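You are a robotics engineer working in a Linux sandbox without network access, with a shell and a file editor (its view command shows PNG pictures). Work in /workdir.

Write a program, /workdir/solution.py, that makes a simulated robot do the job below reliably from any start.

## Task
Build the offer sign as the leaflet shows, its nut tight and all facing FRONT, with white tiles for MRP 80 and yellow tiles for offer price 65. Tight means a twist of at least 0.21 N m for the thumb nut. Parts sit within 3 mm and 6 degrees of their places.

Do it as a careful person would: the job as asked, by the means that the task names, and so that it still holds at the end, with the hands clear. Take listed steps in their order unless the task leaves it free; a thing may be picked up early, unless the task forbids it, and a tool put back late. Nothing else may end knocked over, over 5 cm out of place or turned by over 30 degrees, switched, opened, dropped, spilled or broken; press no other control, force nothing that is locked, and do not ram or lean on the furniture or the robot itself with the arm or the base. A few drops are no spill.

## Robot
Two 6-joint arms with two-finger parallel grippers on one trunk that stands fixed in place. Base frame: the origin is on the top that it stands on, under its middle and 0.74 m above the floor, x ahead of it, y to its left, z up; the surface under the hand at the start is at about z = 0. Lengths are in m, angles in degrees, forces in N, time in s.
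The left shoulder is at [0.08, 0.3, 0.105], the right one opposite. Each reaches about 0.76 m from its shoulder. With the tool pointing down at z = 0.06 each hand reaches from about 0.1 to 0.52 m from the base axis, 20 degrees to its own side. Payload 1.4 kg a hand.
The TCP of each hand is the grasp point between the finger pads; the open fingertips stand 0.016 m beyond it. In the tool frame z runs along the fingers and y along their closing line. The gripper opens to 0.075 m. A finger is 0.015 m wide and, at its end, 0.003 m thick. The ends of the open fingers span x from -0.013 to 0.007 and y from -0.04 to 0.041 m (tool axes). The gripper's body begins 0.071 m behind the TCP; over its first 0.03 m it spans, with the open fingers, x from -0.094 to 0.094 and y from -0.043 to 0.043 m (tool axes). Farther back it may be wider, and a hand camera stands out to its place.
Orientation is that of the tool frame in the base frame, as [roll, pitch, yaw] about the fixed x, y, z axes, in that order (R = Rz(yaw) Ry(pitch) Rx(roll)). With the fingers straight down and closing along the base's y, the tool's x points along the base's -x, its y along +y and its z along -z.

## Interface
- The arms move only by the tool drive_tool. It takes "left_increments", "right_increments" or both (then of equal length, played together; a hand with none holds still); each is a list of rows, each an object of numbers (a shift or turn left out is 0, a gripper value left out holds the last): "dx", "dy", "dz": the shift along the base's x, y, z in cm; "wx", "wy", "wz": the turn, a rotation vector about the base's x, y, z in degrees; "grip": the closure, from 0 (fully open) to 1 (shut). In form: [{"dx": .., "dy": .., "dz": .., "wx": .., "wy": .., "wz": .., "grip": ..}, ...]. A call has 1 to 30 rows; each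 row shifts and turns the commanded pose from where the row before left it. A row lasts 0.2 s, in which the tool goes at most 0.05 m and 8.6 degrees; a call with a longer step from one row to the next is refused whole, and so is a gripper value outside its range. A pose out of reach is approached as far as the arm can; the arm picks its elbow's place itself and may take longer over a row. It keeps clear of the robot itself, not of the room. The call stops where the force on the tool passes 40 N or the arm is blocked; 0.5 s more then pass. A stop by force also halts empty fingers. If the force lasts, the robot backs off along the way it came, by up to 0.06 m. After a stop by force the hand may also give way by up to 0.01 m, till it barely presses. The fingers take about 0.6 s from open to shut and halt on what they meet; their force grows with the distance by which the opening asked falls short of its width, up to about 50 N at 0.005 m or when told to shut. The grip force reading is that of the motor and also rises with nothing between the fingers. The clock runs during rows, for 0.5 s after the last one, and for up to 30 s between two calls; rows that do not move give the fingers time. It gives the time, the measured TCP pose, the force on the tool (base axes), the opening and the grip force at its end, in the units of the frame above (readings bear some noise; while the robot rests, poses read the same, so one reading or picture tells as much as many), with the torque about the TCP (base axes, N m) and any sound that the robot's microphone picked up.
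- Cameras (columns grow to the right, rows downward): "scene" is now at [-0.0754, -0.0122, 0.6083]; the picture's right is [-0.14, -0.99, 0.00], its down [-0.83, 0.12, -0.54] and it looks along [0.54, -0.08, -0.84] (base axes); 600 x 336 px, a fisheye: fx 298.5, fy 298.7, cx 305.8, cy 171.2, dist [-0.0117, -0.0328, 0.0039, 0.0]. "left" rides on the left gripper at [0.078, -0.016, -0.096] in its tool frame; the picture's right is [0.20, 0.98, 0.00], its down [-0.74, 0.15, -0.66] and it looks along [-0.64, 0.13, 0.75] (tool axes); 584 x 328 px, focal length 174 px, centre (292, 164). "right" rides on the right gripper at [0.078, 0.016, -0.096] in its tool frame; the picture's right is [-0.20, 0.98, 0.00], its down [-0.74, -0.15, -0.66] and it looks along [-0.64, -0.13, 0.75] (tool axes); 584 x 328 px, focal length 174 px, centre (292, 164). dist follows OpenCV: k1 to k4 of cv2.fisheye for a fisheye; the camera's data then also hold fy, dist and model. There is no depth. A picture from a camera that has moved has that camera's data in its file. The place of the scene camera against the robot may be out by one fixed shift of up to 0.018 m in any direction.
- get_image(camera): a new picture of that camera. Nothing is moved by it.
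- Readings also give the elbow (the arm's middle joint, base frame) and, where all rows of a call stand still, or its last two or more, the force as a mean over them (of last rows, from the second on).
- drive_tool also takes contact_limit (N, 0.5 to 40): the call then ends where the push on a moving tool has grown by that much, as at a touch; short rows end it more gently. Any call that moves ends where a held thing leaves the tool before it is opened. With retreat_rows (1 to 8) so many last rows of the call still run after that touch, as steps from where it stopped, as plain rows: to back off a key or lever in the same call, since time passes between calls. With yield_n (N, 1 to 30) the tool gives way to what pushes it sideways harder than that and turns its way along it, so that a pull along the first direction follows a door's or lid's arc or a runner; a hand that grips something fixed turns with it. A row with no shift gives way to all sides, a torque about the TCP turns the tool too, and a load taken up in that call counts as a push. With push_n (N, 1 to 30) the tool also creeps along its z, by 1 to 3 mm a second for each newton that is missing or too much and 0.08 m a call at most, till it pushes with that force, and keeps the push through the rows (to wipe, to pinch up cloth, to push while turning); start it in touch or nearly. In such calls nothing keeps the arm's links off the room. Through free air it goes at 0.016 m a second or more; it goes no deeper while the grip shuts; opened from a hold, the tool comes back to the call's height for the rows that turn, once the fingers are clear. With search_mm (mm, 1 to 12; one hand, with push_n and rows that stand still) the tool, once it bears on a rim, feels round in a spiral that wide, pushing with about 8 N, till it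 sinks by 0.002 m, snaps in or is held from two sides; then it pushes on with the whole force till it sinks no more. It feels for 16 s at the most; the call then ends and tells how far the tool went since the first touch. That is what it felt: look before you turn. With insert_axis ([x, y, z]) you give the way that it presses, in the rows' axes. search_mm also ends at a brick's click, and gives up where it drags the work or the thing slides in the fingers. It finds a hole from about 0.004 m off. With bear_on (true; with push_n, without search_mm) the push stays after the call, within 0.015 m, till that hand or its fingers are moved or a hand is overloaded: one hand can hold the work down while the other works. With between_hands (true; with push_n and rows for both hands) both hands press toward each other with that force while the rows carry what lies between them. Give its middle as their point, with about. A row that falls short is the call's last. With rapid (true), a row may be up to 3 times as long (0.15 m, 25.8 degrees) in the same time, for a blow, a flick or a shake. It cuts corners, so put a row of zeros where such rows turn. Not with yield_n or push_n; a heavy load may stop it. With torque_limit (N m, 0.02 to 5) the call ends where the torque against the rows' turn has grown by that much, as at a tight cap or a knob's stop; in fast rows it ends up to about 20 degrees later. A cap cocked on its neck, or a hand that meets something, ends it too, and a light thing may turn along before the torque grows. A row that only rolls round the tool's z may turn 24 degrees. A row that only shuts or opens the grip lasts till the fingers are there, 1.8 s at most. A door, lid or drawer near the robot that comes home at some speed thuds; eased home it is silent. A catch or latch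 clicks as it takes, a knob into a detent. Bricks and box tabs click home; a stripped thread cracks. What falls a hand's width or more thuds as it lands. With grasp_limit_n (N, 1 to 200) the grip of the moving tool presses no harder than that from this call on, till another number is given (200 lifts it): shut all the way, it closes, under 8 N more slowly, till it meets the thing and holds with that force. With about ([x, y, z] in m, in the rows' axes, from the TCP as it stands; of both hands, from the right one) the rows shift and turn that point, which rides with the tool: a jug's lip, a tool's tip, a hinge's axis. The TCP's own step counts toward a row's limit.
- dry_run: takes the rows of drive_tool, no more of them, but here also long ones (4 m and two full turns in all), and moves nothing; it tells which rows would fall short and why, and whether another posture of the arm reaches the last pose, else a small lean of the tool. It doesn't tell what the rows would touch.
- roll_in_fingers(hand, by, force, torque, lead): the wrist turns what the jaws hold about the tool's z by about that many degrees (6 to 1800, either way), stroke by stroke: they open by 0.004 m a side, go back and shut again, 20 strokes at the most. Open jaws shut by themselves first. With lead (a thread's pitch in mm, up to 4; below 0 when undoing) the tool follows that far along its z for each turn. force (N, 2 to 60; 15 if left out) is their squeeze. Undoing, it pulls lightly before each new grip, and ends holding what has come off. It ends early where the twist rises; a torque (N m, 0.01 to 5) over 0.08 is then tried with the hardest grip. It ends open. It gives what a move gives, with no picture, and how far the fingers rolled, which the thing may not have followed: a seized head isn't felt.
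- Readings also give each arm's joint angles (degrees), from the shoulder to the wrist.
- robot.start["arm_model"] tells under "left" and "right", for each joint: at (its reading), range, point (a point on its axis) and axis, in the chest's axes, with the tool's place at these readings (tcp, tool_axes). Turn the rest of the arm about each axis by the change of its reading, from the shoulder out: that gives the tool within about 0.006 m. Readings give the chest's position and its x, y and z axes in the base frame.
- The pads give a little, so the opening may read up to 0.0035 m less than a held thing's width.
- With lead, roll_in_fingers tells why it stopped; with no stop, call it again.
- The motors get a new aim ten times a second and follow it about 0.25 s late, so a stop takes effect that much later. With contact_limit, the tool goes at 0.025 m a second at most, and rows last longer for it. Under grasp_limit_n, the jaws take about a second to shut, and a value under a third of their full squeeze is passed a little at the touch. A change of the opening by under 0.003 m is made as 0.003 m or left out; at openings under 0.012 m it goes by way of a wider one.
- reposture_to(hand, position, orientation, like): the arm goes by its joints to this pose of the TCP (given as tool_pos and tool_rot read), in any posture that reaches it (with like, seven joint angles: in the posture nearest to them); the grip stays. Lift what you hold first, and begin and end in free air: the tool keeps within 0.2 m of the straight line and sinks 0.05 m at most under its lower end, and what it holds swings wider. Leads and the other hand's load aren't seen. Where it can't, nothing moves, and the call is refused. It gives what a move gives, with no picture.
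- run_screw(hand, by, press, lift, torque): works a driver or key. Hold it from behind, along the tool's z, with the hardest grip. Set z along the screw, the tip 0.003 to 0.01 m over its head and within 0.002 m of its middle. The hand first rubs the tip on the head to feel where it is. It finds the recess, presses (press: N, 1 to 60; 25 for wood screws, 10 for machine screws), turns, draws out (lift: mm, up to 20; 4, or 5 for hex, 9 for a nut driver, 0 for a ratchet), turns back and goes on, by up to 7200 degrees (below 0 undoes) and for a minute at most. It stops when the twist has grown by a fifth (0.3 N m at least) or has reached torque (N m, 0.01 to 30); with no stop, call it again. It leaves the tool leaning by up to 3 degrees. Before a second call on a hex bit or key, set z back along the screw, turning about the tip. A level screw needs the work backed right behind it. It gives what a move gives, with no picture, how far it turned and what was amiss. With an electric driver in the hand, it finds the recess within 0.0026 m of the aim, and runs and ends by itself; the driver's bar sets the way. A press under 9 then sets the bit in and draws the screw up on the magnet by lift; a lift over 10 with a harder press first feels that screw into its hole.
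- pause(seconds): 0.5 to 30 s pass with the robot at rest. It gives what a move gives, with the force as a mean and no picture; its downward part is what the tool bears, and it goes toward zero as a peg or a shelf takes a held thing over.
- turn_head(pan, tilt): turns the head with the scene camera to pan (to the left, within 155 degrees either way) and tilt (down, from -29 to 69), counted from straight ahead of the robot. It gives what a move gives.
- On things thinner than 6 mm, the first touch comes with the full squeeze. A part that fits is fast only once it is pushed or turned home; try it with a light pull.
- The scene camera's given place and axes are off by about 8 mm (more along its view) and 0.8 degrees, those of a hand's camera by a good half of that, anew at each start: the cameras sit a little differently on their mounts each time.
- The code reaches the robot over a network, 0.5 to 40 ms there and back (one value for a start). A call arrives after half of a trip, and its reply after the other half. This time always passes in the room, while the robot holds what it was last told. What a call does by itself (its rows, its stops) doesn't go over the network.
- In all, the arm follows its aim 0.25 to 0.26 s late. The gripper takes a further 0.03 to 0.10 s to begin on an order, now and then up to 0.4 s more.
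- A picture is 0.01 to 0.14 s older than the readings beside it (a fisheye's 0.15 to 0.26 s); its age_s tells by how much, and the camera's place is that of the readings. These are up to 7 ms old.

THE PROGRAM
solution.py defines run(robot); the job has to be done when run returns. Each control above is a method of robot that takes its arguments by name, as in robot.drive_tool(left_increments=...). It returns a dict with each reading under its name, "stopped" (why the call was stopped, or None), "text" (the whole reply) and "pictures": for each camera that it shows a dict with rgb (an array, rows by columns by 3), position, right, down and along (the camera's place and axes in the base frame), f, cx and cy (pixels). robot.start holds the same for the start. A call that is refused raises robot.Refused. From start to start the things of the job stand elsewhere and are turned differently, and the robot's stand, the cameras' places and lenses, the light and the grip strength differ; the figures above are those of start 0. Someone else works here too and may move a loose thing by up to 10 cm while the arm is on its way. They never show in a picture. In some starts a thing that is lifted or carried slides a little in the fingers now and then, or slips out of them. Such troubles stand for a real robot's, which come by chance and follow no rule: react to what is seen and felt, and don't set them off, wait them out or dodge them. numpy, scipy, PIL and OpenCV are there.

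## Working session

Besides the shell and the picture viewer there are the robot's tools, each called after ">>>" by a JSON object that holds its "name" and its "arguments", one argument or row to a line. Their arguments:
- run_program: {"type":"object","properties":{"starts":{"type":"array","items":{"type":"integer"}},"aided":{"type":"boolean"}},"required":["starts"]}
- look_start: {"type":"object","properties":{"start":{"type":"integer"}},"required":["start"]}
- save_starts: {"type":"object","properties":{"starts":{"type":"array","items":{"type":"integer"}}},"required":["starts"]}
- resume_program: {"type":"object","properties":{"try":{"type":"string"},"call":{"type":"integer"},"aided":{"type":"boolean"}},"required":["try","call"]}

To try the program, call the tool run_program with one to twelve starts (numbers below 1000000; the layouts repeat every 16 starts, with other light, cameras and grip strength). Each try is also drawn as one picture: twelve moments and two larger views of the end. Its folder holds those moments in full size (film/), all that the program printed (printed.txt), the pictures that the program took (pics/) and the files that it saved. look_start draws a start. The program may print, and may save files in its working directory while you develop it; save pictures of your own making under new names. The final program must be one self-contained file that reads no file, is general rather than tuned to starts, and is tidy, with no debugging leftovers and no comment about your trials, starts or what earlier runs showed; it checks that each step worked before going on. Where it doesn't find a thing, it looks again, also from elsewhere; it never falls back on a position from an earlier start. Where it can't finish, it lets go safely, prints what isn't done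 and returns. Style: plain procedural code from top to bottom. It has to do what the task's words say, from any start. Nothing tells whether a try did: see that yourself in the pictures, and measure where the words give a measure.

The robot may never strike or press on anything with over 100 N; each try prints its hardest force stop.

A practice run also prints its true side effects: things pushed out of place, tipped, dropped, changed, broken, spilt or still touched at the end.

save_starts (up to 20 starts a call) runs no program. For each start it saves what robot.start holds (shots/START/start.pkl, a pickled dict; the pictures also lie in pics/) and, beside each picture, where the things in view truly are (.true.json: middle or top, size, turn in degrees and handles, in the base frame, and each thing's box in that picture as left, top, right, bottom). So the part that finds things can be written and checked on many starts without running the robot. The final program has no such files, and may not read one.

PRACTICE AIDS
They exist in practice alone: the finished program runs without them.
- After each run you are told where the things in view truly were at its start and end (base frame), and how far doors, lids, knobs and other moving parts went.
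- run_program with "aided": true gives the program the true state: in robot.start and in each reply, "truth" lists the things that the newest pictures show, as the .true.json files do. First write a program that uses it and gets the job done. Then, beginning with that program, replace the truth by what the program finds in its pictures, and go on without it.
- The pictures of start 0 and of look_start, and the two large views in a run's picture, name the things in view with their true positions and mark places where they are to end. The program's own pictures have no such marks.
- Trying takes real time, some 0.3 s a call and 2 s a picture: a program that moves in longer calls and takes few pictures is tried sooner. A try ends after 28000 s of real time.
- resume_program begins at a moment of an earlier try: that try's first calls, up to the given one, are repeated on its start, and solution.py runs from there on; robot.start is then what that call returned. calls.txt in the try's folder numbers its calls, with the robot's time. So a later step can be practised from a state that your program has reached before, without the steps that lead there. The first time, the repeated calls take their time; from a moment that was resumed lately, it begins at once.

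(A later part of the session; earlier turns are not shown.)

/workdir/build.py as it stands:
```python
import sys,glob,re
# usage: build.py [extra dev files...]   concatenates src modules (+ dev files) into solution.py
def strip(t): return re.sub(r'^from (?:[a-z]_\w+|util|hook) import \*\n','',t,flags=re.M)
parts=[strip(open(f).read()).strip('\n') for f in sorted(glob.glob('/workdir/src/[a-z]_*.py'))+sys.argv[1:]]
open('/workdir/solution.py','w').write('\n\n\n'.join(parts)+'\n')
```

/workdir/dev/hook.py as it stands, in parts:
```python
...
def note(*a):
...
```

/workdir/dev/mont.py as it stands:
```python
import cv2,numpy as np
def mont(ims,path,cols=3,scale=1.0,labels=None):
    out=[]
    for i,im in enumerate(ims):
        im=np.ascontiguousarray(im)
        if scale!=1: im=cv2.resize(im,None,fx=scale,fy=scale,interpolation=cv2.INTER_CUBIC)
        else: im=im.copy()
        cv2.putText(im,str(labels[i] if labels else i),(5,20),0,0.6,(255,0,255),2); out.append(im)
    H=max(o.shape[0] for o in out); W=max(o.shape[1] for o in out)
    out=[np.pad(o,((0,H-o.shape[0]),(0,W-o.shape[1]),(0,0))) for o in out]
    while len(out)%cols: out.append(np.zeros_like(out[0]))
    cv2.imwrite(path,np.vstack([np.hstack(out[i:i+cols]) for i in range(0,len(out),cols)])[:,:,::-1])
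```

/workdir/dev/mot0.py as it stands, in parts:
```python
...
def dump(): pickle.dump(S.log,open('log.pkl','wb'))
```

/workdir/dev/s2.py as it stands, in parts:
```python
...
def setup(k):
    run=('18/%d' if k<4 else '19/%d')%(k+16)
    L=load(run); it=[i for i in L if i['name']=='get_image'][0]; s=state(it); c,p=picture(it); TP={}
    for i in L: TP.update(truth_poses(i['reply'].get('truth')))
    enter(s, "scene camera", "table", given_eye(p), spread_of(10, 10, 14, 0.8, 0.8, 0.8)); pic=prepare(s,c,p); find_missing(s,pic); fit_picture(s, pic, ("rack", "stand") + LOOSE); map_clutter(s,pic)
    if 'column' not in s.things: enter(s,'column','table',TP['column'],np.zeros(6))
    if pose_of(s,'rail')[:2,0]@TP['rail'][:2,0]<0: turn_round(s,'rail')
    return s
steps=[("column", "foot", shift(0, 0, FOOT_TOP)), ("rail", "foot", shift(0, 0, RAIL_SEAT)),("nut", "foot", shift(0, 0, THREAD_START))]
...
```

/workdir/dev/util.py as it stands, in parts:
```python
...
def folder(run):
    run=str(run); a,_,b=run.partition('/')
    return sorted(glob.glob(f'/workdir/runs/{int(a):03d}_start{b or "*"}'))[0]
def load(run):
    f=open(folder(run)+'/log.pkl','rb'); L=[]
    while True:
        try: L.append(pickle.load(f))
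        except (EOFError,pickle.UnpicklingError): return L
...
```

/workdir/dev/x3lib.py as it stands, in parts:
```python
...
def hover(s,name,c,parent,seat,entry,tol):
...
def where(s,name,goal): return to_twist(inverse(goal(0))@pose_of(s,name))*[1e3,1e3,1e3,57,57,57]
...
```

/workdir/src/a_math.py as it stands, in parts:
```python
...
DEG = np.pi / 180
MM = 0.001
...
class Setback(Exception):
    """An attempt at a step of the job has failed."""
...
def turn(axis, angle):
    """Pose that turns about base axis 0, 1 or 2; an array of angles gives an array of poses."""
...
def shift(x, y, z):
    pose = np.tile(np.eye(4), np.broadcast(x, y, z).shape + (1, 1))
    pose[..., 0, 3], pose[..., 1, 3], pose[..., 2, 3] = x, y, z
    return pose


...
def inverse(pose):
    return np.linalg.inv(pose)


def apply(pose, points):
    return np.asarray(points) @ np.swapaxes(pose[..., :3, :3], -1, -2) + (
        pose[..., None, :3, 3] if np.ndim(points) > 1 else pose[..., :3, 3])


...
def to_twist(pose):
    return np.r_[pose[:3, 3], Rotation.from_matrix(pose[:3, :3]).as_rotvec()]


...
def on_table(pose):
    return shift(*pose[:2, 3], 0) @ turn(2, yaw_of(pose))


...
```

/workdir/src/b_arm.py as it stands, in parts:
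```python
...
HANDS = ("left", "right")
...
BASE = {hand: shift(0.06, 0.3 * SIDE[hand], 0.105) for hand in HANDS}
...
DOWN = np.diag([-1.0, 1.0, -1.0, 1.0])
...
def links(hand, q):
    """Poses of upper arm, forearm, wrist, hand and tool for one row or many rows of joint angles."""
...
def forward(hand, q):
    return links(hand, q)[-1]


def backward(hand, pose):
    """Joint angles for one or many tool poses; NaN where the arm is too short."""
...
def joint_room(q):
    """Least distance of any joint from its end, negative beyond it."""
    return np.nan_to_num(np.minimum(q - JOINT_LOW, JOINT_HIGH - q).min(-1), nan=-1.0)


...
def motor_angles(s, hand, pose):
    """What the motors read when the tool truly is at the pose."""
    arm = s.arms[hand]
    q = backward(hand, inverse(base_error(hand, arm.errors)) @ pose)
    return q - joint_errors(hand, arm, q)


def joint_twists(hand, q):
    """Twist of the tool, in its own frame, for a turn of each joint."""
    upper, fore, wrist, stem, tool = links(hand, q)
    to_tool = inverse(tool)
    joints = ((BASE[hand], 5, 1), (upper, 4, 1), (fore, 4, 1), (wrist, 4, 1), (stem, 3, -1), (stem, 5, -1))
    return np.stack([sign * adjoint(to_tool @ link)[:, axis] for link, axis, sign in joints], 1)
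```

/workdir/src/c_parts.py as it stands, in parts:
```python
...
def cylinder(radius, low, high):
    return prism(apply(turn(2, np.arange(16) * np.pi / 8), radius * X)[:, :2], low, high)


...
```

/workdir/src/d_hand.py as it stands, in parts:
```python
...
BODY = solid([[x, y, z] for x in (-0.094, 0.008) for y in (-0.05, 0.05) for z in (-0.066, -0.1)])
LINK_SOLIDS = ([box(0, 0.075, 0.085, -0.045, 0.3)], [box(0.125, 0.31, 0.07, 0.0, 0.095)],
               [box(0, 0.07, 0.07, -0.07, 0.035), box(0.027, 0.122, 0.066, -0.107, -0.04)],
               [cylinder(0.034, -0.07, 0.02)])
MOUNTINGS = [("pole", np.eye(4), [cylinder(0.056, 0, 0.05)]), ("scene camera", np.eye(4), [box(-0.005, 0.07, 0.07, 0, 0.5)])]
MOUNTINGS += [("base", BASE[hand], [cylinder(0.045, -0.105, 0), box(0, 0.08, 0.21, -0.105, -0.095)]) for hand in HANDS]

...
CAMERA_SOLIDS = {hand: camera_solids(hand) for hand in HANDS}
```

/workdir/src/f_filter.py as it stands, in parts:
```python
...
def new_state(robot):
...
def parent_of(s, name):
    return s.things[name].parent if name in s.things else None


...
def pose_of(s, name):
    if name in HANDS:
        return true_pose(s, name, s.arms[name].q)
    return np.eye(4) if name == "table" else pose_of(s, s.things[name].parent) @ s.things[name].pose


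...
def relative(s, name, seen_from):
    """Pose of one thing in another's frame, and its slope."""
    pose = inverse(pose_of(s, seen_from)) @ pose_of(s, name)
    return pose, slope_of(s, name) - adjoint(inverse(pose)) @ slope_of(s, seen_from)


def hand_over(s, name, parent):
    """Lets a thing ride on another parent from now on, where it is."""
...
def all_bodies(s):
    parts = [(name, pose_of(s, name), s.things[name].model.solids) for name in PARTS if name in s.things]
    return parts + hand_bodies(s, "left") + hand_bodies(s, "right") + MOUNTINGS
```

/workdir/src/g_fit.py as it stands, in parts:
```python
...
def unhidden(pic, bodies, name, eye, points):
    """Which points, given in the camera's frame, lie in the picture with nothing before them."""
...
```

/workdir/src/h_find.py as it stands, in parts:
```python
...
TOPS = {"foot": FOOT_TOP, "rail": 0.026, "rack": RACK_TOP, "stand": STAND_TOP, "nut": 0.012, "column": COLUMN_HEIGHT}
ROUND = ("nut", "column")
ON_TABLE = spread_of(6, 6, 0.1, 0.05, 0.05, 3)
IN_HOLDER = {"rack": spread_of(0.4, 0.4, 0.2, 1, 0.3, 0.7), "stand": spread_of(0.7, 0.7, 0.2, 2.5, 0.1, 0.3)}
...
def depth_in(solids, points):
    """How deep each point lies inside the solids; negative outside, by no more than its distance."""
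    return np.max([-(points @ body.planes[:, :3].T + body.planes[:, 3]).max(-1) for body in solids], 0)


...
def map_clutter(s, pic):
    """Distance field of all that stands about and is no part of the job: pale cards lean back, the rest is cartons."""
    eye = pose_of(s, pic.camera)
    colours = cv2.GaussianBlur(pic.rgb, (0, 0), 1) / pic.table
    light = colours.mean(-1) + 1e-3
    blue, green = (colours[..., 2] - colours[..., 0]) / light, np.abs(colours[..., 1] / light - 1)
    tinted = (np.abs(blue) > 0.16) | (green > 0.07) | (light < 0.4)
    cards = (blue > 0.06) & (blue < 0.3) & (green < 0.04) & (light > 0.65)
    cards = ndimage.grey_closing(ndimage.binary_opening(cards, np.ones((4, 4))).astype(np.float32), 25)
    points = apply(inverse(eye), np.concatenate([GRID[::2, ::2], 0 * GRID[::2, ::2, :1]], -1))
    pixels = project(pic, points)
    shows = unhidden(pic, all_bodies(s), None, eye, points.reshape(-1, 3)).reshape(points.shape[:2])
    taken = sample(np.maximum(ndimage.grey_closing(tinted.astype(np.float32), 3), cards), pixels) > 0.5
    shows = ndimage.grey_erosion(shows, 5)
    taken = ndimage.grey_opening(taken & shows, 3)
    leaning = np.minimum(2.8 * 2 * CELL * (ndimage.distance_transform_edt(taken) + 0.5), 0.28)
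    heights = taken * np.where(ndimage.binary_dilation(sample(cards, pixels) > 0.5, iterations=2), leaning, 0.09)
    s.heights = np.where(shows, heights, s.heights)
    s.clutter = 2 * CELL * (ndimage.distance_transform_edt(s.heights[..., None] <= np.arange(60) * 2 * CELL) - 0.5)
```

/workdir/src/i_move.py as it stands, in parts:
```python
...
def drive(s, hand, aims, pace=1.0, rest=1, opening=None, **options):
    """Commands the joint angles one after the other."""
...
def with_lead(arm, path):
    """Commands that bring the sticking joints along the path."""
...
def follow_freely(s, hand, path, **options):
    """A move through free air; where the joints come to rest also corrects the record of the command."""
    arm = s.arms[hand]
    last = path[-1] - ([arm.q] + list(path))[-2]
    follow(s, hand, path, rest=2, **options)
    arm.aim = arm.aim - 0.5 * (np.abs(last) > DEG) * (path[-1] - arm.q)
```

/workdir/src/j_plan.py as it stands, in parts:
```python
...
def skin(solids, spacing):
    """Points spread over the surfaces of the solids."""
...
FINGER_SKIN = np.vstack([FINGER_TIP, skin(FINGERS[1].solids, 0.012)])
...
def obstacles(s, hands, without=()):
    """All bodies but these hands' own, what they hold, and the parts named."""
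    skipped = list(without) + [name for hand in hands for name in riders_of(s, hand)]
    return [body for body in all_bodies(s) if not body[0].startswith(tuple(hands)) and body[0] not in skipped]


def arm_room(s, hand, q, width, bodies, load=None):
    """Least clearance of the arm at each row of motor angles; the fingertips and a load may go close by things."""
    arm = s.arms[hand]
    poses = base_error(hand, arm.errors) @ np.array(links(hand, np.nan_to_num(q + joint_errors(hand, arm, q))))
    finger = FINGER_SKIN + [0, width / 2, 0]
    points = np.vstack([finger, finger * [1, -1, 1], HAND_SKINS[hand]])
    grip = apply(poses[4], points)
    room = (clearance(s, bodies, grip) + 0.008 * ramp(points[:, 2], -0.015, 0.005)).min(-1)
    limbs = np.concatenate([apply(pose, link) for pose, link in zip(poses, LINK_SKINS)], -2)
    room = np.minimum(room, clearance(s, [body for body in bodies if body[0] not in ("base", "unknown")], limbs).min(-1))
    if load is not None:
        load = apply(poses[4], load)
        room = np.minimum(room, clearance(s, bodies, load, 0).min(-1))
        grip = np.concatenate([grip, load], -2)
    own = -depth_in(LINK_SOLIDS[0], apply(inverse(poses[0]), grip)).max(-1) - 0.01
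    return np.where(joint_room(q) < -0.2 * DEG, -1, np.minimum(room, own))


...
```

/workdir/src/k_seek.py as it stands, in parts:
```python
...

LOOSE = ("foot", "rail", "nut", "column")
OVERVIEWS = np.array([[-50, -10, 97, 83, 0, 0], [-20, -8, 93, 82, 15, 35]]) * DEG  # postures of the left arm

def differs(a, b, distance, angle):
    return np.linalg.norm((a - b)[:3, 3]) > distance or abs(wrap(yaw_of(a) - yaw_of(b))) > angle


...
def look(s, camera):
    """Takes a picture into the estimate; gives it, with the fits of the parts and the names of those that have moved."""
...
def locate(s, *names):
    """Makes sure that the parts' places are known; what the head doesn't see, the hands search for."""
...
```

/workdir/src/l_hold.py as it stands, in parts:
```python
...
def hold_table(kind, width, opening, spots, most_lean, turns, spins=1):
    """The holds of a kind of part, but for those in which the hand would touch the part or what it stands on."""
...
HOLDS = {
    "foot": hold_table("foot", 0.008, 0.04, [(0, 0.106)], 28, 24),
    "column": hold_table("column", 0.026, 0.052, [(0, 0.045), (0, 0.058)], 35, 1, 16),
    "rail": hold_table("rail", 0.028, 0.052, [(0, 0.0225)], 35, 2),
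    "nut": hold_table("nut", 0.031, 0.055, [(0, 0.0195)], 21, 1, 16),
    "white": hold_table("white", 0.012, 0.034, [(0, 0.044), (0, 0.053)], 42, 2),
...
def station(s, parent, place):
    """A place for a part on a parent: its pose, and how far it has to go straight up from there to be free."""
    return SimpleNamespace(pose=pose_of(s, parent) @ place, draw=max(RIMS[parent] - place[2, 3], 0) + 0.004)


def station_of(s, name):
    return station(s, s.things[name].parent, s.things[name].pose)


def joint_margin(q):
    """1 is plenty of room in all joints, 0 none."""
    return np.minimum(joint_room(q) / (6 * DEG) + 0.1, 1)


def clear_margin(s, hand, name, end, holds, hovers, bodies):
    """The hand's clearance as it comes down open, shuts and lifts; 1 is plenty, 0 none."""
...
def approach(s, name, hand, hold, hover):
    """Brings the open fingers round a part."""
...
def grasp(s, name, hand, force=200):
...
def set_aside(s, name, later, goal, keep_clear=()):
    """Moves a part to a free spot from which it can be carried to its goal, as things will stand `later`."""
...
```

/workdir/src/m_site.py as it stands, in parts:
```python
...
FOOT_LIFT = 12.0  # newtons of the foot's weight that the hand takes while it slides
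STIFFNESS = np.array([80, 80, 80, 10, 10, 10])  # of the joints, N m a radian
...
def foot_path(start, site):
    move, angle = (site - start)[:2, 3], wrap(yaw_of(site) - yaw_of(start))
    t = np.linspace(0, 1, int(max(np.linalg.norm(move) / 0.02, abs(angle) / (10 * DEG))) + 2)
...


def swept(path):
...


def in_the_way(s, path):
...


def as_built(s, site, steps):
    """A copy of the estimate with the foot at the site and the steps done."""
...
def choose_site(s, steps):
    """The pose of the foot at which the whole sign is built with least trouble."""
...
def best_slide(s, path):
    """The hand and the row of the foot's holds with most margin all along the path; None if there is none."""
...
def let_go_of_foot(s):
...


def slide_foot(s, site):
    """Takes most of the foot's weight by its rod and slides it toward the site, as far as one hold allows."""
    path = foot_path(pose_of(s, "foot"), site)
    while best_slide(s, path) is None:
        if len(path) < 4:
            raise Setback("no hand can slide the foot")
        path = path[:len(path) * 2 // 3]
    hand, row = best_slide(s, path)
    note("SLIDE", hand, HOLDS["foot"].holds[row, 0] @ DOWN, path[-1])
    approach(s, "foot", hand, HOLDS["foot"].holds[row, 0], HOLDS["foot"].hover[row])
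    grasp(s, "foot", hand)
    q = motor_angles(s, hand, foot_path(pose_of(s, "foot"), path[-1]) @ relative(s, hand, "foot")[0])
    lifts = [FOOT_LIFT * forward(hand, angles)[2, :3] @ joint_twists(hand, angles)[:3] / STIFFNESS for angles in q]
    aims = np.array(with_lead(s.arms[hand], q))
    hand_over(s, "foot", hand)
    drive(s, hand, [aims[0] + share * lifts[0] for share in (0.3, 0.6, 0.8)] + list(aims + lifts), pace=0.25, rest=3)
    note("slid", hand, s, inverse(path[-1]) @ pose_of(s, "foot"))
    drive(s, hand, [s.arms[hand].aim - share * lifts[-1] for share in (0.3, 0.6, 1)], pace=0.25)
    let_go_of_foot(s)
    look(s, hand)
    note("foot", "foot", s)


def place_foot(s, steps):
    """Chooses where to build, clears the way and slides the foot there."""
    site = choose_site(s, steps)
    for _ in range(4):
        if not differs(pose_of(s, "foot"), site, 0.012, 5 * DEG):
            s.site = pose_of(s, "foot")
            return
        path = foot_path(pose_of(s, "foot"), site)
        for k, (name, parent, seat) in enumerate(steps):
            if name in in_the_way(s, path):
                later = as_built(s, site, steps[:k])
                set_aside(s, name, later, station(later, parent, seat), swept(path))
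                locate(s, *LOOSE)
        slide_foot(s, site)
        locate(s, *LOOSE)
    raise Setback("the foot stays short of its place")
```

View /workdir/v/a.png

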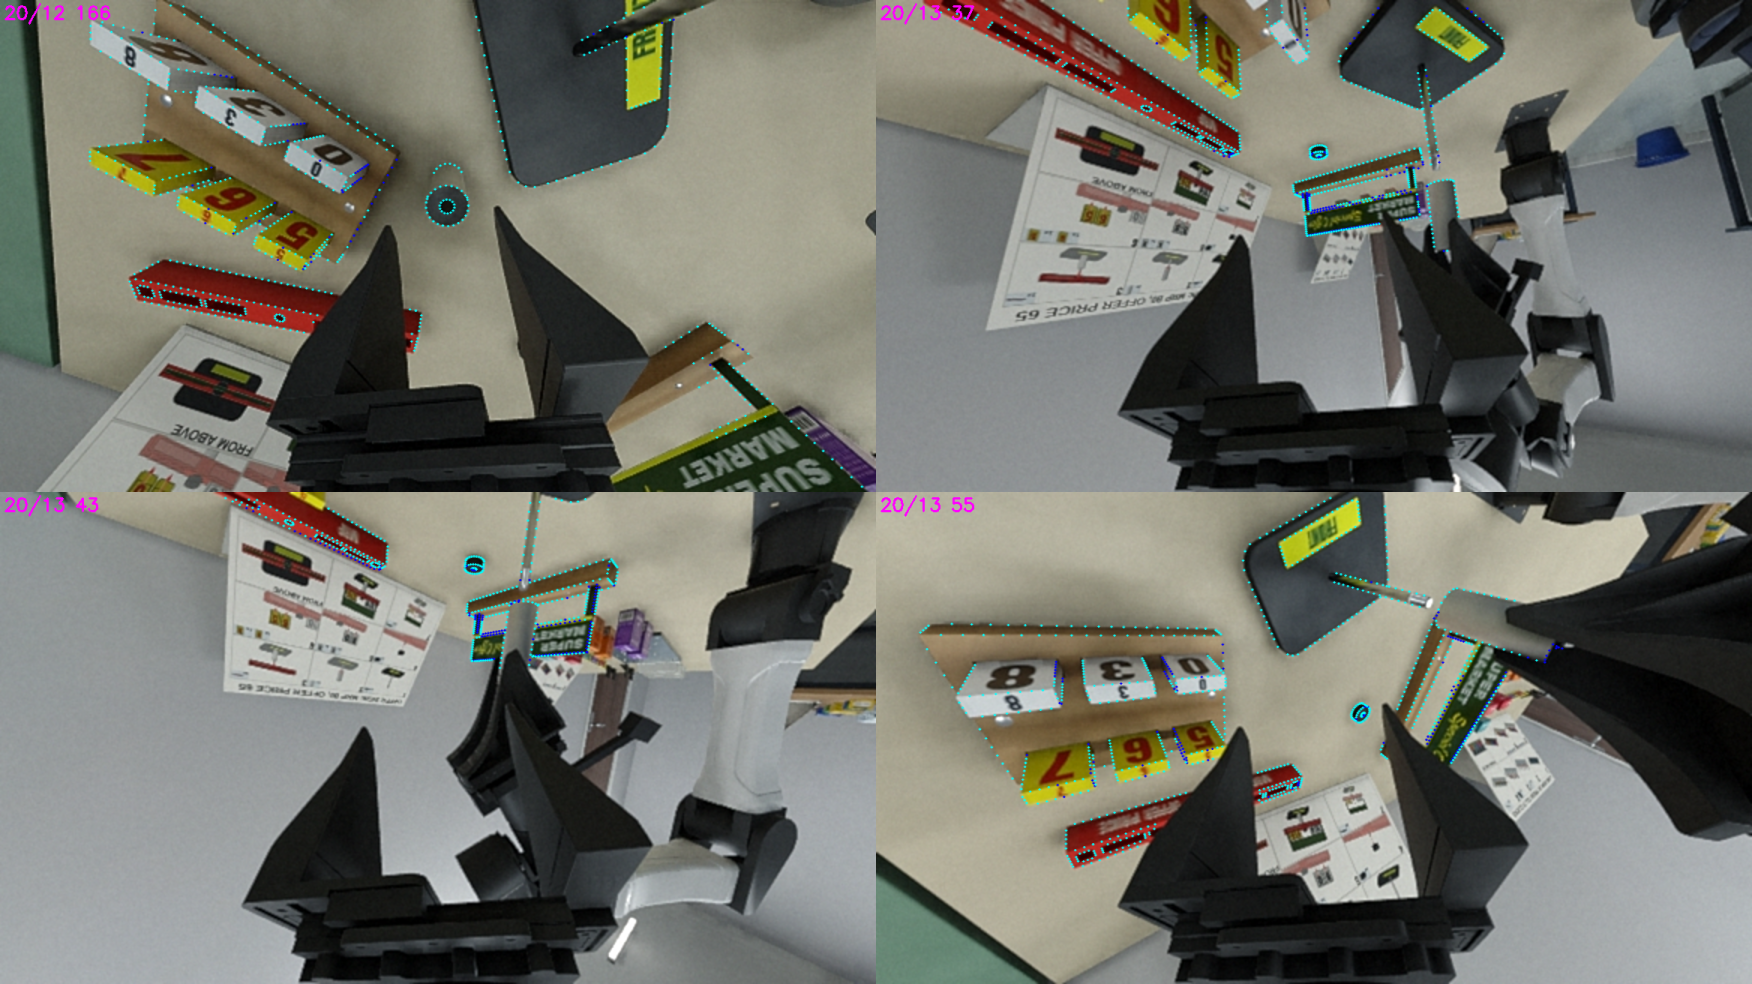

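```bash
cd /workdir/dev && cat > s3.py <<'E'
from s2 import *
s=setup(10); name='column'; e=station_of(s,name); kind=HOLDS[name]; h='right'
H=kind.holds.reshape(-1,4,4); hov=np.repeat(kind.hover,16)
jm=joint_margin(motor_angles(s,h,e.pose@H)); ok=np.flatnonzero(jm>0.5); print(len(ok))
bodies=obstacles(s,HANDS,[name])
m=clear_margin(s,h,name,e,H[ok],hov[ok],bodies); print('all',np.sort(m)[-5:])
cl=s.clutter; s.clutter=None
m=clear_margin(s,h,name,e,H[ok],hov[ok],bodies); print('no clutter',np.sort(m)[-5:])
for b in set(b[0] for b in bodies):
    m=clear_margin(s,h,name,e,H[ok],hov[ok],[x for x in bodies if x[0]!=b]); print('no',b,np.sort(m)[-3:])
m=clear_margin(s,h,name,e,H[ok],hov[ok],[]); print('none',np.sort(m)[-5:])
k=ok[np.argmax(m)]; print(to_twist(H[k]@DOWN)*U, motor_angles(s,h,e.pose@H[k])/DEG)
E
python s3.py
```

```text
164
all [-1.77 -1.74 -1.69 -1.55 -1.41]
no clutter [-1.77 -1.74 -1.69 -1.55 -1.41]
no pole [-1.69 -1.55 -1.41]
no rail [-1.69 -1.55 -1.41]
no tile 5 [-1.69 -1.55 -1.41]
no stand [-1.69 -1.55 -1.41]
no tile 4 [-1.69 -1.55 -1.41]
no tile 3 [-1.69 -1.55 -1.41]
no tile 2 [-1.69 -1.55 -1.41]
no tile 0 [-1.69 -1.55 -1.41]
no header [-1.69 -1.55 -1.41]
no nut [-1.69 -1.55 -1.41]
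no rack [-1.69 -1.55 -1.41]
no scene camera [-1.69 -1.55 -1.41]
no foot [-1.69 -1.55 -1.41]
no base [-1.69 -1.55 -1.41]
no tile 1 [-1.69 -1.55 -1.41]
none [-1.77 -1.74 -1.69 -1.55 -1.41]
[  0.     0.    58.   -28.75   5.72 155.15] [-44.16 -10.35 136.74  72.38  -9.36  26.97]
```

```bash
cd /workdir/dev && cat > y2.py <<'E'
def run(robot):
    s=new_state(robot); rnd=np.random.default_rng(1); h='right'; out=[]
    follow_freely(s,h,[np.array([0,0,95,75,0,0])*DEG])
    while len(out)<160:
        P=BASE[h]@turn(2,rnd.uniform(-.5,.5))@shift(rnd.uniform(.06,.13),0,rnd.uniform(.03,.1)-.105)@turn(2,rnd.uniform(-np.pi,np.pi))@turn(1,rnd.uniform(-.6,.6))@DOWN
        q=backward(h,P)
        if joint_room(q)<2*DEG: continue
        Q=s.arms[h].aim+(q-s.arms[h].aim)*np.r_[0,np.linspace(.1,.6,6),np.linspace(.62,1,23)][:,None]
        poses=forward(h,Q); shifts=100*np.diff(poses[:,:3,3],axis=0)
        turns=Rotation.from_matrix(poses[1:,:3,:3]@inverse(poses[:-1,:3,:3])).as_rotvec(degrees=True)
        rows=[dict(zip(("dx","dy","dz","wx","wy","wz"),row)) for row in np.c_[shifts,turns].tolist()]
        try: r=robot.dry_run(right_increments=rows); t=r['text']
        except robot.Refused as e: t='REF '+str(e)
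        out.append((Q,t))
    pickle.dump(out,open('dry.pkl','wb'))
E
cd .. && python build.py dev/hook.py dev/y2.py
```

```text
(no output)
```

>>> {"name": "run_program", "arguments": {
  "starts": [10],
  "aided": true
}}

```text
start 10: the program ran to its end; ended at 3 s after 161 calls; force stops 0; side effects: none; picture: runs/021_start10/film.png
truly, at the start (base frame, m): sign foot middle [0.254, -0.202, 0.068], turned -12.0 degrees; sign column middle [0.163, -0.331, 0.035], turned 130.0 degrees; price rail middle [0.453, -0.243, 0.017], turned -86.0 degrees; zero tile middle [0.29, -0.34, 0.037], turned -90.0 degrees; eight tile middle [0.29, -0.44, 0.037], turned -90.0 degrees; five tile middle [0.36, -0.34, 0.037], turned -90.0 degrees; six tile middle [0.36, -0.39, 0.037], turned -90.0 degrees; header board middle [0.385, 0.075, 0.071], turned 0.0 degrees; thumb nut middle [0.246, -0.022, 0.008], turned 82.0 degrees; rose soap carton middle [0.421, 0.31, 0.043], turned -93.0 degrees; moth ball carton middle [0.343, 0.31, 0.037], turned -89.0 degrees; flush block carton middle [0.499, 0.31, 0.035], turned -88.0 degrees; rose soap carton middle [0.421, 0.405, 0.043], turned -88.0 degrees; moth ball carton middle [0.343, 0.405, 0.037], turned -93.0 degrees; air freshener carton middle [0.265, 0.31, 0.039], turned -86.0 degrees; three tile middle [0.29, -0.39, 0.037], turned -90.0 degrees
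truly, at the end (base frame, m): sign foot middle [0.254, -0.202, 0.068], turned -12.0 degrees; sign column middle [0.163, -0.331, 0.035], turned 130.0 degrees; price rail middle [0.453, -0.243, 0.017], turned -86.0 degrees; zero tile middle [0.29, -0.34, 0.037], turned -90.0 degrees; eight tile middle [0.29, -0.44, 0.037], turned -90.0 degrees; five tile middle [0.36, -0.34, 0.037], turned -90.0 degrees; six tile middle [0.36, -0.39, 0.037], turned -90.0 degrees; header board middle [0.385, 0.075, 0.071], turned 0.0 degrees; thumb nut middle [0.246, -0.022, 0.008], turned 82.0 degrees; rose soap carton middle [0.421, 0.31, 0.043], turned -93.0 degrees; moth ball carton middle [0.343, 0.31, 0.037], turned -89.0 degrees; flush block carton middle [0.499, 0.31, 0.035], turned -88.0 degrees; rose soap carton middle [0.421, 0.405, 0.043], turned -88.0 degrees; moth ball carton middle [0.343, 0.405, 0.037], turned -93.0 degrees; air freshener carton middle [0.265, 0.31, 0.039], turned -86.0 degrees; three tile middle [0.29, -0.39, 0.037], turned -90.0 degrees
```

```bash
cd /workdir/dev && cat > k3.py <<'E'
from util import *
import collections
D=pickle.load(open(folder('21/10')+'/dry.pkl','rb'))
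for Q,t in D[:5]: print((Q[-1]/DEG).round(),t[:420].replace('\n',' | '))
print(collections.Counter(re.sub(r'[\d.\-]+','#',t)[:200] for Q,t in D).most_common(8))
E
python k3.py
```

```text
[  17.  -41.  146.   78.  -13. -102.] right hand would fall short: row 20, 21, 22, 23, 24, 25, 26, 27, 28, 29 (row 20: the arm would meet the robot's body; short by 0.003 m and 2.0 degrees; no clear posture reaches the last pose from here)
[ 50. -43. 145.  83.   6. -51.] right hand would fall short: row 14, 15, 16, 17, 18, 19, 20, 21, 22, 23, 24, 25, 26, 27, 28, 29 (row 14: the arm would meet the robot's body; short by 0.004 m and 2.0 degrees; no clear posture reaches the last pose from here)
[-32. -16. 138.  74. -17.  44.] every row is in reach
[-67. -39. 147.  84. -19.  57.] right hand would fall short: row 16, 17, 18, 19, 20, 21, 22, 23, 24, 25, 26, 27, 28, 29 (row 16: the arm would meet the robot's body; short by 0.004 m and 3.0 degrees; no clear posture reaches the last pose from here)
[ 39. -24. 143.  82.  10. -25.] right hand would fall short: row 17, 18, 19, 20, 21, 22, 23, 24, 26, 27, 28, 29 (row 17: the arm would meet the robot's body; short by 0.004 m and 1.0 degrees; no clear posture reaches the last pose from here)
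[('every row is in reach', 61), ("right hand would fall short: row # (row #: the arm would meet the robot's body; short by # m and # degrees; no clear posture reaches the last pose from here; it does with the tool turned by [#, #, #] ", 7), ("right hand would fall short: row #, #, #, #, #, #, #, #, # (row #: the arm would meet the robot's body; short by # m and # degrees; no clear posture reaches the last pose from here)", 6), ("right hand would fall short: row #, #, #, # (row #: the arm would meet the robot's body; short by # m and # degrees; no clear posture reaches the last pose from here)", 6), ("right hand would fall short: row #, #, #, #, #, #, #, #, #, # (row #: the arm would meet the robot's body; short by # m and # degrees; no clear posture reaches the last pose from here)", 5), ("right hand would fall short: row #, #, #, #, #, #, #, #, #, #, #, #, #, # (row #: the arm would meet the robot's body; short by # m and # degrees; no clear posture reaches the last pose from here)", 5), ("right hand would fall short: row #, #, #, #, #, # (row #: the arm would meet the robot's body; short by # m and # degrees; no clear posture reaches the last pose from here)", 5), ("right hand would fall short: row #, #, #, #, #, #, # (row #: the arm would meet the robot's body; short by # m and # degrees; no clear posture reaches the last pose from here)", 5)]
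```

```bash
cd /workdir/dev && cat > k3.py <<'E'
from util import *
D=pickle.load(open(folder('21/10')+'/dry.pkl','rb')); h='right'
finger=FINGER_SKIN+[0,0.0375,0]
def feats(q):
    P=links(h,q); out=[]
    for pts in (np.vstack([finger,finger*[1,-1,1]]),skin([BODY],0.016),skin(CAMERA_SOLIDS[h],0.016)):
        g=apply(P[4],pts); out+= [-depth_in(LINK_SOLIDS[0],apply(inverse(P[0]),g)).max(), -depth_in(MOUNTINGS[3][2],apply(inverse(BASE[h]),g)).max()]
    return np.array(out)*1e3
B=[];OK=[]
for Q,t in D:
    m=re.search(r'\(row (\d+): the arm would meet',t)
    if m: B.append(np.r_[Q[int(m[1])]/DEG,feats(Q[int(m[1])])])
    elif 'every row' in t: OK.append(np.r_[Q[-1]/DEG,feats(Q[-1])])
    else: print(t[:100])
B=np.array(B);OK=np.array(OK); np.set_printoptions(precision=0,suppress=True)
print('first failing rows: q, finger(upper,base) body(upper,base) camera(upper,base)')
print(B[np.argsort(B[:,5])][::3]); print('ok'); print(OK[np.argsort(OK[:,6:].min(1))][:16])
E
python k3.py
```

```text
first failing rows: q, finger(upper,base) body(upper,base) camera(upper,base)
[[  8. -33. 140.  77. -14. -93.  -3.  17.  20.  32.  42.  74.]
 [ 14. -34. 138.  77. -11. -86.  -1.  19.  23.  37.  44.  71.]
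 [ 32. -32. 141.  69.  -4. -70.  -2.  18.  17.  30.  38.  57.]
 [  9. -35. 136.  79.   2. -64.  -7.  18.  21.  51.  40.  72.]
 [ 11. -37. 137.  75. -10. -59.   1.  16.  22.  45.  14.  46.]
 [ 16. -30. 141.  68.  -0. -52.  -1.  17.  18.  27.  19.  37.]
 [ 33. -33. 134.  78.   0. -47.  -6.  17.  27.  59.  12.  74.]
 [ 35. -26. 135.  83.  14. -45.  -5.  16.  16.  44.  25.  94.]
 [ -5. -34. 139.  72.  -2. -38.  -3.  17.  18.  37.  -5.  48.]
 [  4. -26. 134.  77.   4. -33.  -6.  19.  27.  47.   0.  72.]
 [ -1. -37. 133.  80.  -2. -28.  -8.  20.  28.  66. -16.  74.]
 [ 23. -36. 131.  82.  -0. -26.  -7.  19.  33.  75. -12.  87.]
 [ 47. -21. 137.  74.   5. -21.   4.  24.  28.  36. -21.  58.]
 [ 31. -19. 133.  80.   8. -20.  -4.  15.  31.  48. -17.  80.]
 [ 25.  -9. 132.  82.   7. -15.  -6.  13.  35.  45. -27.  81.]
 [  3.  -9. 134.  73.   5. -13.  15.  34.  44.  58. -27.  52.]
 [  5.  -9. 133.  64.   2. -11.  49.  76.  71.  87. -11.  32.]
 [  5. -14. 131.  78.   3.  -9.  11.  37.  49.  59. -23.  73.]
 [-11. -34. 133.  73.  -0.  -4.  25.  59.  59.  62. -18.  62.]
 [-20. -12. 134.  64.   0.  -2.  52.  67.  76.  90.  -9.  34.]
 [-33.   1. 136.  70.  -3.   5.  23.  11.  47.  63. -26.  34.]
 [-26. -21. 135.  78.  -4.  16.  -5.  14.  26.  42.  -5.  71.]
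 [-35. -17. 132.  81. -11.  20.  -7.  16.  32.  46.  12.  88.]
 [-36. -18. 130.  83.  -8.  24.  -3.  18.  36.  57.  15.  93.]
 [-35. -24. 134.  78.  -6.  29.  -7.  18.  27.  47.  18.  77.]
 [-47. -28. 136.  77.  -3.  31.  -3.  17.  24.  46.  15.  69.]
 [-52. -12. 141.  71. -20.  37.  -5.  15.  13.  29.  40.  64.]
 [-17. -35. 145.  65.   6.  44.  -9.  12.   5.  21.  21.  41.]
 [-75. -28. 142.  80. -26.  55.  -6.  14.   8.  25.  64.  84.]
 [-58. -30. 141.  74. -12.  61.  -6.  16.  11.  30.  62.  80.]
 [-11. -36. 137.  76.  15.  71.   0.  17.  22.  42.  43.  72.]
 [ -2. -36. 140.  71.  21.  78.  -1.  16.  18.  26.  37.  73.]
 [  3. -36. 136.  80.  11.  85.   2.  19.  26.  49.  61.  88.]]
ok
[[ -1.  -8. 132.  83.  -2.   4.  -5.  19.  40.  50. -25.  81.]
 [ 12. -20. 131.  81.   4. -18.   0.  24.  39.  54. -24.  86.]
 [ -8. -27. 132.  80.   2. -21.  -5.  24.  35.  58. -22.  82.]
 [ -1. -26. 142.  74.  -2.  11.  -9.  13.  11.  24. -20.  47.]
 [ 40.  -3. 131.  75.   5. -12.  22.  35.  55.  71. -18.  58.]
 [ 25.  -8. 129.  82.  -1.   3.  16.  40.  56.  65. -15.  82.]
 [-23. -23. 137.  71.  -1.  12.  15.  40.  37.  50. -14.  50.]
 [  2.  -2. 132.  69.   4. -12.  40.  57.  66.  82. -13.  38.]
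 [-27. -37. 148.  60.   9.  42. -11.  18.  -0.  23.  14.  35.]
 [ -5. -32. 139.  75.  -0.  16.  -5.  25.  21.  39. -11.  55.]
 [-10.  -2. 129.  79.  -5.  10.  20.  35.  55.  71. -10.  71.]
 [ 23. -11. 132.  72.   6. -23.  22.  44.  51.  61. -10.  57.]
 [ -4.   8. 131.  71.   0.  -1.  45.  50.  75.  86.  -8.  39.]
 [-24. -26. 144.  65.  -2.  36.  -4.  18.  10.  26.  20.  38.]
 [-10. -20. 141.  61.  -1.  19.  21.  54.  37.  57.  -4.  20.]
 [-31. -25. 133.  78.  -2.  17.   2.  29.  37.  52.  -3.  76.]]
```

```bash
cd /workdir && cat > dev/ed.py <<'E'
def sub(f,a,b,n=1):
    f='/workdir/src/'+f if '/' not in f else f
    t=open(f).read(); assert a in t,(f,a); open(f,'w').write(t.replace(a,b) if n==0 else t.replace(a,b,n))
def func(f,name,new):
    import re
    f='/workdir/src/'+f if '/' not in f else f
    t=open(f).read(); m=re.search(r'^def '+name+r'\(.*?(?=\n\n\n|\n*\Z)',t,flags=re.M|re.S); assert m,name
    open(f,'w').write(t[:m.start()]+new.strip('\n')+t[m.end():])
E
cd dev && python - <<'E'
from ed import *
sub('d_hand.py','cylinder(0.045, -0.105, 0)','cylinder(0.06, -0.105, 0)')
sub('j_plan.py','apply(inverse(poses[0]), grip)).max(-1) - 0.01','apply(inverse(poses[0]), grip)).max(-1) + 0.005')
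sub('l_hold.py','hold_table("foot", 0.008, 0.04, [(0, 0.106)], 28, 24)','hold_table("foot", 0.008, 0.04, [(0, 0.082)], 28, 24)')
sub('h_find.py','''    shows = unhidden(pic, all_bodies(s), None, eye, points.reshape(-1, 3)).reshape(points.shape[:2])
    taken = sample''','''    small = [body for body in all_bodies(s) if body[0] in ROUND]
    shows, clear_of_small = (unhidden(pic, bodies, None, eye, points.reshape(-1, 3)).reshape(points.shape[:2])
                             for bodies in (all_bodies(s), small))
    taken = sample''')
E
git -C /workdir status 2>/dev/null | head -1; grep -n "in_frame" ../src/*.py
```

```text
../src/e_pic.py:35:def in_frame(pic, points, margin=3):
../src/g_fit.py:25:    keep = in_frame(pic, points)
```

```bash
cd /workdir/dev && python - <<'E'
from ed import *
sub('k_seek.py','LOOSE = ("foot", "rail", "nut", "column")\n','')
sub('h_find.py','ROUND = ("nut", "column")\n','LOOSE, ROUND = ("foot", "rail", "nut", "column"), ("nut", "column")\n')
sub('h_find.py','''    small = [body for body in all_bodies(s) if body[0] in ROUND]
    shows, clear_of_small = (unhidden(pic, bodies, None, eye, points.reshape(-1, 3)).reshape(points.shape[:2])
                             for bodies in (all_bodies(s), small))
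''','''    tall = [body for body in all_bodies(s) if body[0] not in LOOSE or parent_of(s, body[0]) != "table"]
    shows, renewed = (ndimage.grey_erosion(unhidden(pic, bodies, None, eye, points.reshape(-1, 3)).reshape(points.shape[:2]), 5)
                      for bodies in (all_bodies(s), tall))
''')
sub('h_find.py','    shows = ndimage.grey_erosion(shows, 5)\n','')
sub('h_find.py','np.where(shows, heights, s.heights)','np.where(renewed, heights, s.heights)')
func('m_site.py','slide_foot','''
def slide_foot(s, site):
    """Takes most of the foot's weight by its rod and slides it toward the site, as far as one hold allows."""
    path = foot_path(pose_of(s, "foot"), site)
    while best_slide(s, path) is None:
        if len(path) < 4:
            raise Setback("no hand can slide the foot")
        path = path[:len(path) * 2 // 3]
    hand, row = best_slide(s, path)
    note("SLIDE", hand, HOLDS["foot"].holds[row, 0] @ DOWN, path[-1])
    approach(s, "foot", hand, HOLDS["foot"].holds[row, 0], HOLDS["foot"].hover[row])
    grasp(s, "foot", hand)
    hand_over(s, "foot", hand)
    arm, lag = s.arms[hand], np.zeros(6)
    q = motor_angles(s, hand, foot_path(on_table(pose_of(s, "foot")), path[-1]) @ relative(s, hand, "foot")[0])
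    lifts = [FOOT_LIFT * forward(hand, angles)[2, :3] @ joint_twists(hand, angles)[:3] / STIFFNESS for angles in q]
    aims = with_lead(arm, q) + np.array(lifts)
    drive(s, hand, [aims[0] - share * lifts[0] for share in (0.7, 0.4, 0.2, 0)], pace=0.25)
    for k in [*range(1, len(q) - 1, 2), -1, -1, -1, -1]:
        drive(s, hand, [aims[k] + lag], pace=0.25)
        lag += 0.7 * (q[k] - arm.q)
        note("slid", hand, s, k, inverse(path[-1]) @ pose_of(s, "foot"), lag / DEG)
        if np.abs(lag).max() > 12 * DEG or k < 0 and not differs(pose_of(s, "foot"), path[-1], 0.005, 2 * DEG):
            break
    drive(s, hand, [arm.aim + share * (arm.q - arm.aim) for share in (0.25, 0.5, 0.75)], pace=0.25)
    let_go_of_foot(s)
    look(s, hand)
    note("foot", "foot", s, inverse(path[-1]) @ pose_of(s, "foot"))
''')
func('m_site.py','place_foot','''
def place_foot(s, steps):
    """Chooses where to build, clears the way and slides the foot there."""
    for _ in range(4):
        site = choose_site(s, steps)
        if differs(pose_of(s, "foot"), site, MM, DEG):
            path = foot_path(pose_of(s, "foot"), site)
            for k, (name, parent, seat) in enumerate(steps):
                if name in in_the_way(s, path):
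                    later = as_built(s, site, steps[:k])
                    set_aside(s, name, later, station(later, parent, seat), swept(path))
                    locate(s, *LOOSE)
            slide_foot(s, site)
            locate(s, *LOOSE)
        if not differs(pose_of(s, "foot"), site, 0.008, 4 * DEG):
            s.site = pose_of(s, "foot")
            return
    raise Setback("the foot stays short of its place")
''')
E
python s2.py 10; python s1.py 10; cd ..; python build.py dev/hook.py
```

```text
10: col:r0.7/21 rai:r1.0/0 nut:r1.0/0 til:r1.0/0 til:r1.0/0 til:r1.0/7 til:r1.0/0 hea:l1.0/7 [ 163. -331.]
{'foot': (216, 1, 4, 4), 'column': (22, 16, 4, 4), 'rail': (16, 1, 4, 4), 'nut': (7, 16, 4, 4), 'white': (52, 1, 4, 4), 'header': (94, 1, 4, 4), 'yellow': (52, 1, 4, 4)}
10: foot [ 243. -189.  -12.] site [ 252. -134.   18.] 2s way [] slide right | col:r0.6/21 rai:r1.0/7 nut:r1.0/7 til:r1.0/14 til:r1.0/14 til:r0.9/7 til:r0.9/7 hea:r1.0/35
```

>>> {"name": "run_program", "arguments": {
  "starts": [13,1,12],
  "aided": true
}}

```text
start 13: the program ran to its end; ended at 232 s after 142 calls; force stops 0; side effects: sign nut is still touched; picture: runs/022_start13/film.png
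truly, at the start (base frame, m): sign foot middle [0.21, 0.008, 0.068], turned -59.0 degrees; sign column middle [0.455, 0.366, 0.035], turned -69.0 degrees; price rail middle [0.485, -0.129, 0.017], turned -92.0 degrees; zero tile middle [0.29, -0.14, 0.037], turned -90.0 degrees; eight tile middle [0.29, -0.24, 0.037], turned -90.0 degrees; five tile middle [0.36, -0.14, 0.037], turned -90.0 degrees; six tile middle [0.36, -0.19, 0.037], turned -90.0 degrees; header board middle [0.385, 0.275, 0.071], turned 0.0 degrees; thumb nut middle [0.399, 0.13, 0.008], turned 32.0 degrees; seven tile middle [0.36, -0.24, 0.037], turned -90.0 degrees; three tile middle [0.29, -0.19, 0.037], turned -90.0 degrees; rose soap carton middle [0.421, 0.51, 0.043], turned -93.0 degrees; moth ball carton middle [0.343, 0.51, 0.037], turned -89.0 degrees; oats carton middle [0.395, -0.525, 0.02], turned -87.0 degrees; flush block carton middle [0.499, 0.51, 0.035], turned -88.0 degrees; air freshener carton middle [0.265, 0.51, 0.039], turned -86.0 degrees
truly, at the end (base frame, m): sign foot middle [0.21, 0.008, 0.068], turned -59.0 degrees; sign column middle [0.21, 0.009, 0.051], turned -128.0 degrees; price rail middle [0.21, 0.008, 0.103], turned -59.0 degrees; zero tile middle [0.29, -0.14, 0.037], turned -90.0 degrees; eight tile middle [0.29, -0.24, 0.037], turned -90.0 degrees; five tile middle [0.36, -0.14, 0.037], turned -90.0 degrees; six tile middle [0.36, -0.19, 0.037], turned -90.0 degrees; header board middle [0.385, 0.275, 0.071], turned 0.0 degrees; thumb nut middle [0.211, 0.01, 0.162], turned -5.0 degrees; three tile middle [0.29, -0.19, 0.037], turned -90.0 degrees; seven tile middle [0.36, -0.24, 0.037], turned -90.0 degrees
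truly, parts that move: brown carton left wall turns from 90 (shut) to 0 (open) degrees: 2 at the start, 2 to 2 on the way, 2 at the end; brown carton left top flap turns from 90 (shut) to 0 (open) degrees: 0 at the start, 0 to 0 on the way, 0 at the end
Setback: the nut can't be made out in the fingers
Setback: the nut can't be made out in the fingers
Setback: the right arm stopped: out of reach
Setback: a pose is out of reach
Setback: a pose is out of reach
Not done: mount failed

start 1: the program ran to its end; ended at 1325 s after 822 calls; force stops 0; side effects: none; picture: runs/022_start1/film.png
truly, at the start (base frame, m): sign foot middle [0.305, -0.068, 0.068], turned -108.0 degrees; sign column middle [0.139, 0.004, 0.035], turned -60.0 degrees; price rail middle [0.415, -0.065, 0.017], turned -89.0 degrees; zero tile middle [0.24, -0.24, 0.037], turned -90.0 degrees; eight tile middle [0.24, -0.34, 0.037], turned -90.0 degrees; five tile middle [0.31, -0.24, 0.037], turned -90.0 degrees; six tile middle [0.31, -0.29, 0.037], turned -90.0 degrees; header board middle [0.335, 0.175, 0.071], turned 0.0 degrees; thumb nut middle [0.187, 0.066, 0.008], turned 92.0 degrees; seven tile middle [0.31, -0.34, 0.037], turned -90.0 degrees; rose soap carton middle [0.371, 0.41, 0.043], turned -93.0 degrees; flush block carton middle [0.449, 0.41, 0.035], turned -88.0 degrees; three tile middle [0.24, -0.29, 0.037], turned -90.0 degrees; moth ball carton middle [0.293, 0.41, 0.037], turned -89.0 degrees; rose soap carton middle [0.371, 0.505, 0.043], turned -88.0 degrees; flush block carton middle [0.449, 0.505, 0.035], turned -92.0 degrees
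truly, at the end (base frame, m): sign foot middle [0.178, -0.055, 0.068], turned -124.0 degrees; sign column middle [0.177, -0.055, 0.051], turned -103.0 degrees; price rail middle [0.178, -0.056, 0.103], turned -124.0 degrees; zero tile middle [0.207, -0.013, 0.135], turned -124.0 degrees; eight tile middle [0.23, 0.022, 0.135], turned -125.0 degrees; five tile middle [0.125, -0.133, 0.135], turned -124.0 degrees; six tile middle [0.149, -0.098, 0.135], turned -125.0 degrees; header board middle [0.178, -0.055, 0.169], turned -124.0 degrees; thumb nut middle [0.178, -0.055, 0.128], turned -85.0 degrees; rose soap carton middle [0.371, 0.41, 0.043], turned -93.0 degrees; rose soap carton middle [0.371, 0.505, 0.043], turned -88.0 degrees; moth ball carton middle [0.293, 0.41, 0.037], turned -89.0 degrees; moth ball carton middle [0.293, 0.505, 0.037], turned -93.0 degrees; seven tile middle [0.31, -0.34, 0.037], turned -90.0 degrees; flush block carton middle [0.449, 0.41, 0.035], turned -88.0 degrees; flush block carton middle [0.449, 0.505, 0.035], turned -92.0 degrees
Setback: the rail doesn't go in
Setback: the rail doesn't go in
Setback: the rail doesn't go in
Setback: the left arm finds no clear way
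Setback: the left arm finds no clear way
Setback: the nut can't be made out in the fingers
Setback: the right arm stopped: out of reach
Setback: the tile 2 can't be made out in the fingers
Setback: the right arm finds no clear way
Setback: the header doesn't show where it was
Setback: the header doesn't show where it was
Setback: the header doesn't show where it was
Setback: the header doesn't show where it was

start 12: the program ran to its end; ended at 796 s after 449 calls; force stops 0; side effects: sign tile zero is still touched; picture: runs/022_start12/film.png
truly, at the start (base frame, m): sign foot middle [0.21, 0.082, 0.068], turned 142.0 degrees; sign column middle [0.265, -0.113, 0.035], turned -36.0 degrees; price rail middle [0.464, -0.178, 0.017], turned 110.0 degrees; zero tile middle [0.29, -0.19, 0.037], turned -90.0 degrees; eight tile middle [0.29, -0.29, 0.037], turned -90.0 degrees; five tile middle [0.36, -0.19, 0.037], turned -90.0 degrees; six tile middle [0.36, -0.24, 0.037], turned -90.0 degrees; header board middle [0.385, 0.222, 0.071], turned 0.0 degrees; thumb nut middle [0.367, 0.073, 0.008], turned -118.0 degrees; seven tile middle [0.36, -0.29, 0.037], turned -90.0 degrees; three tile middle [0.29, -0.24, 0.037], turned -90.0 degrees; rose soap carton middle [0.421, 0.46, 0.043], turned -93.0 degrees; moth ball carton middle [0.343, 0.46, 0.037], turned -89.0 degrees; flush block carton middle [0.499, 0.46, 0.035], turned -88.0 degrees; air freshener carton middle [0.265, 0.46, 0.039], turned -86.0 degrees; rose soap carton middle [0.421, 0.555, 0.043], turned -88.0 degrees
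truly, at the end (base frame, m): sign foot middle [0.127, -0.052, 0.068], turned -129.0 degrees; sign column middle [0.126, -0.053, 0.051], turned -7.0 degrees; price rail middle [0.127, -0.053, 0.103], turned -130.0 degrees; zero tile middle [0.162, -0.012, 0.16], turned -129.0 degrees; eight tile middle [0.187, 0.021, 0.135], turned -129.0 degrees; five tile middle [0.36, -0.19, 0.037], turned -90.0 degrees; six tile middle [0.36, -0.24, 0.037], turned -90.0 degrees; header board middle [0.385, 0.222, 0.071], turned 0.0 degrees; thumb nut middle [0.127, -0.052, 0.128], turned 154.0 degrees; three tile middle [0.29, -0.24, 0.037], turned -90.0 degrees; seven tile middle [0.36, -0.29, 0.037], turned -90.0 degrees
truly, parts that move: brown carton left top flap turns from 90 (shut) to 0 (open) degrees: 0 at the start, 0 to 0 on the way, 0 at the end; brown carton left wall turns from 90 (shut) to 0 (open) degrees: 2 at the start, 2 to 2 on the way, 2 at the end
Setback: the left arm stopped: out of reach
Setback: the tile 0 doesn't go in
Setback: the left arm stopped: out of reach
Setback: the left arm stopped: out of reach
Setback: a pose is out of reach
Not done: mount failed
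```

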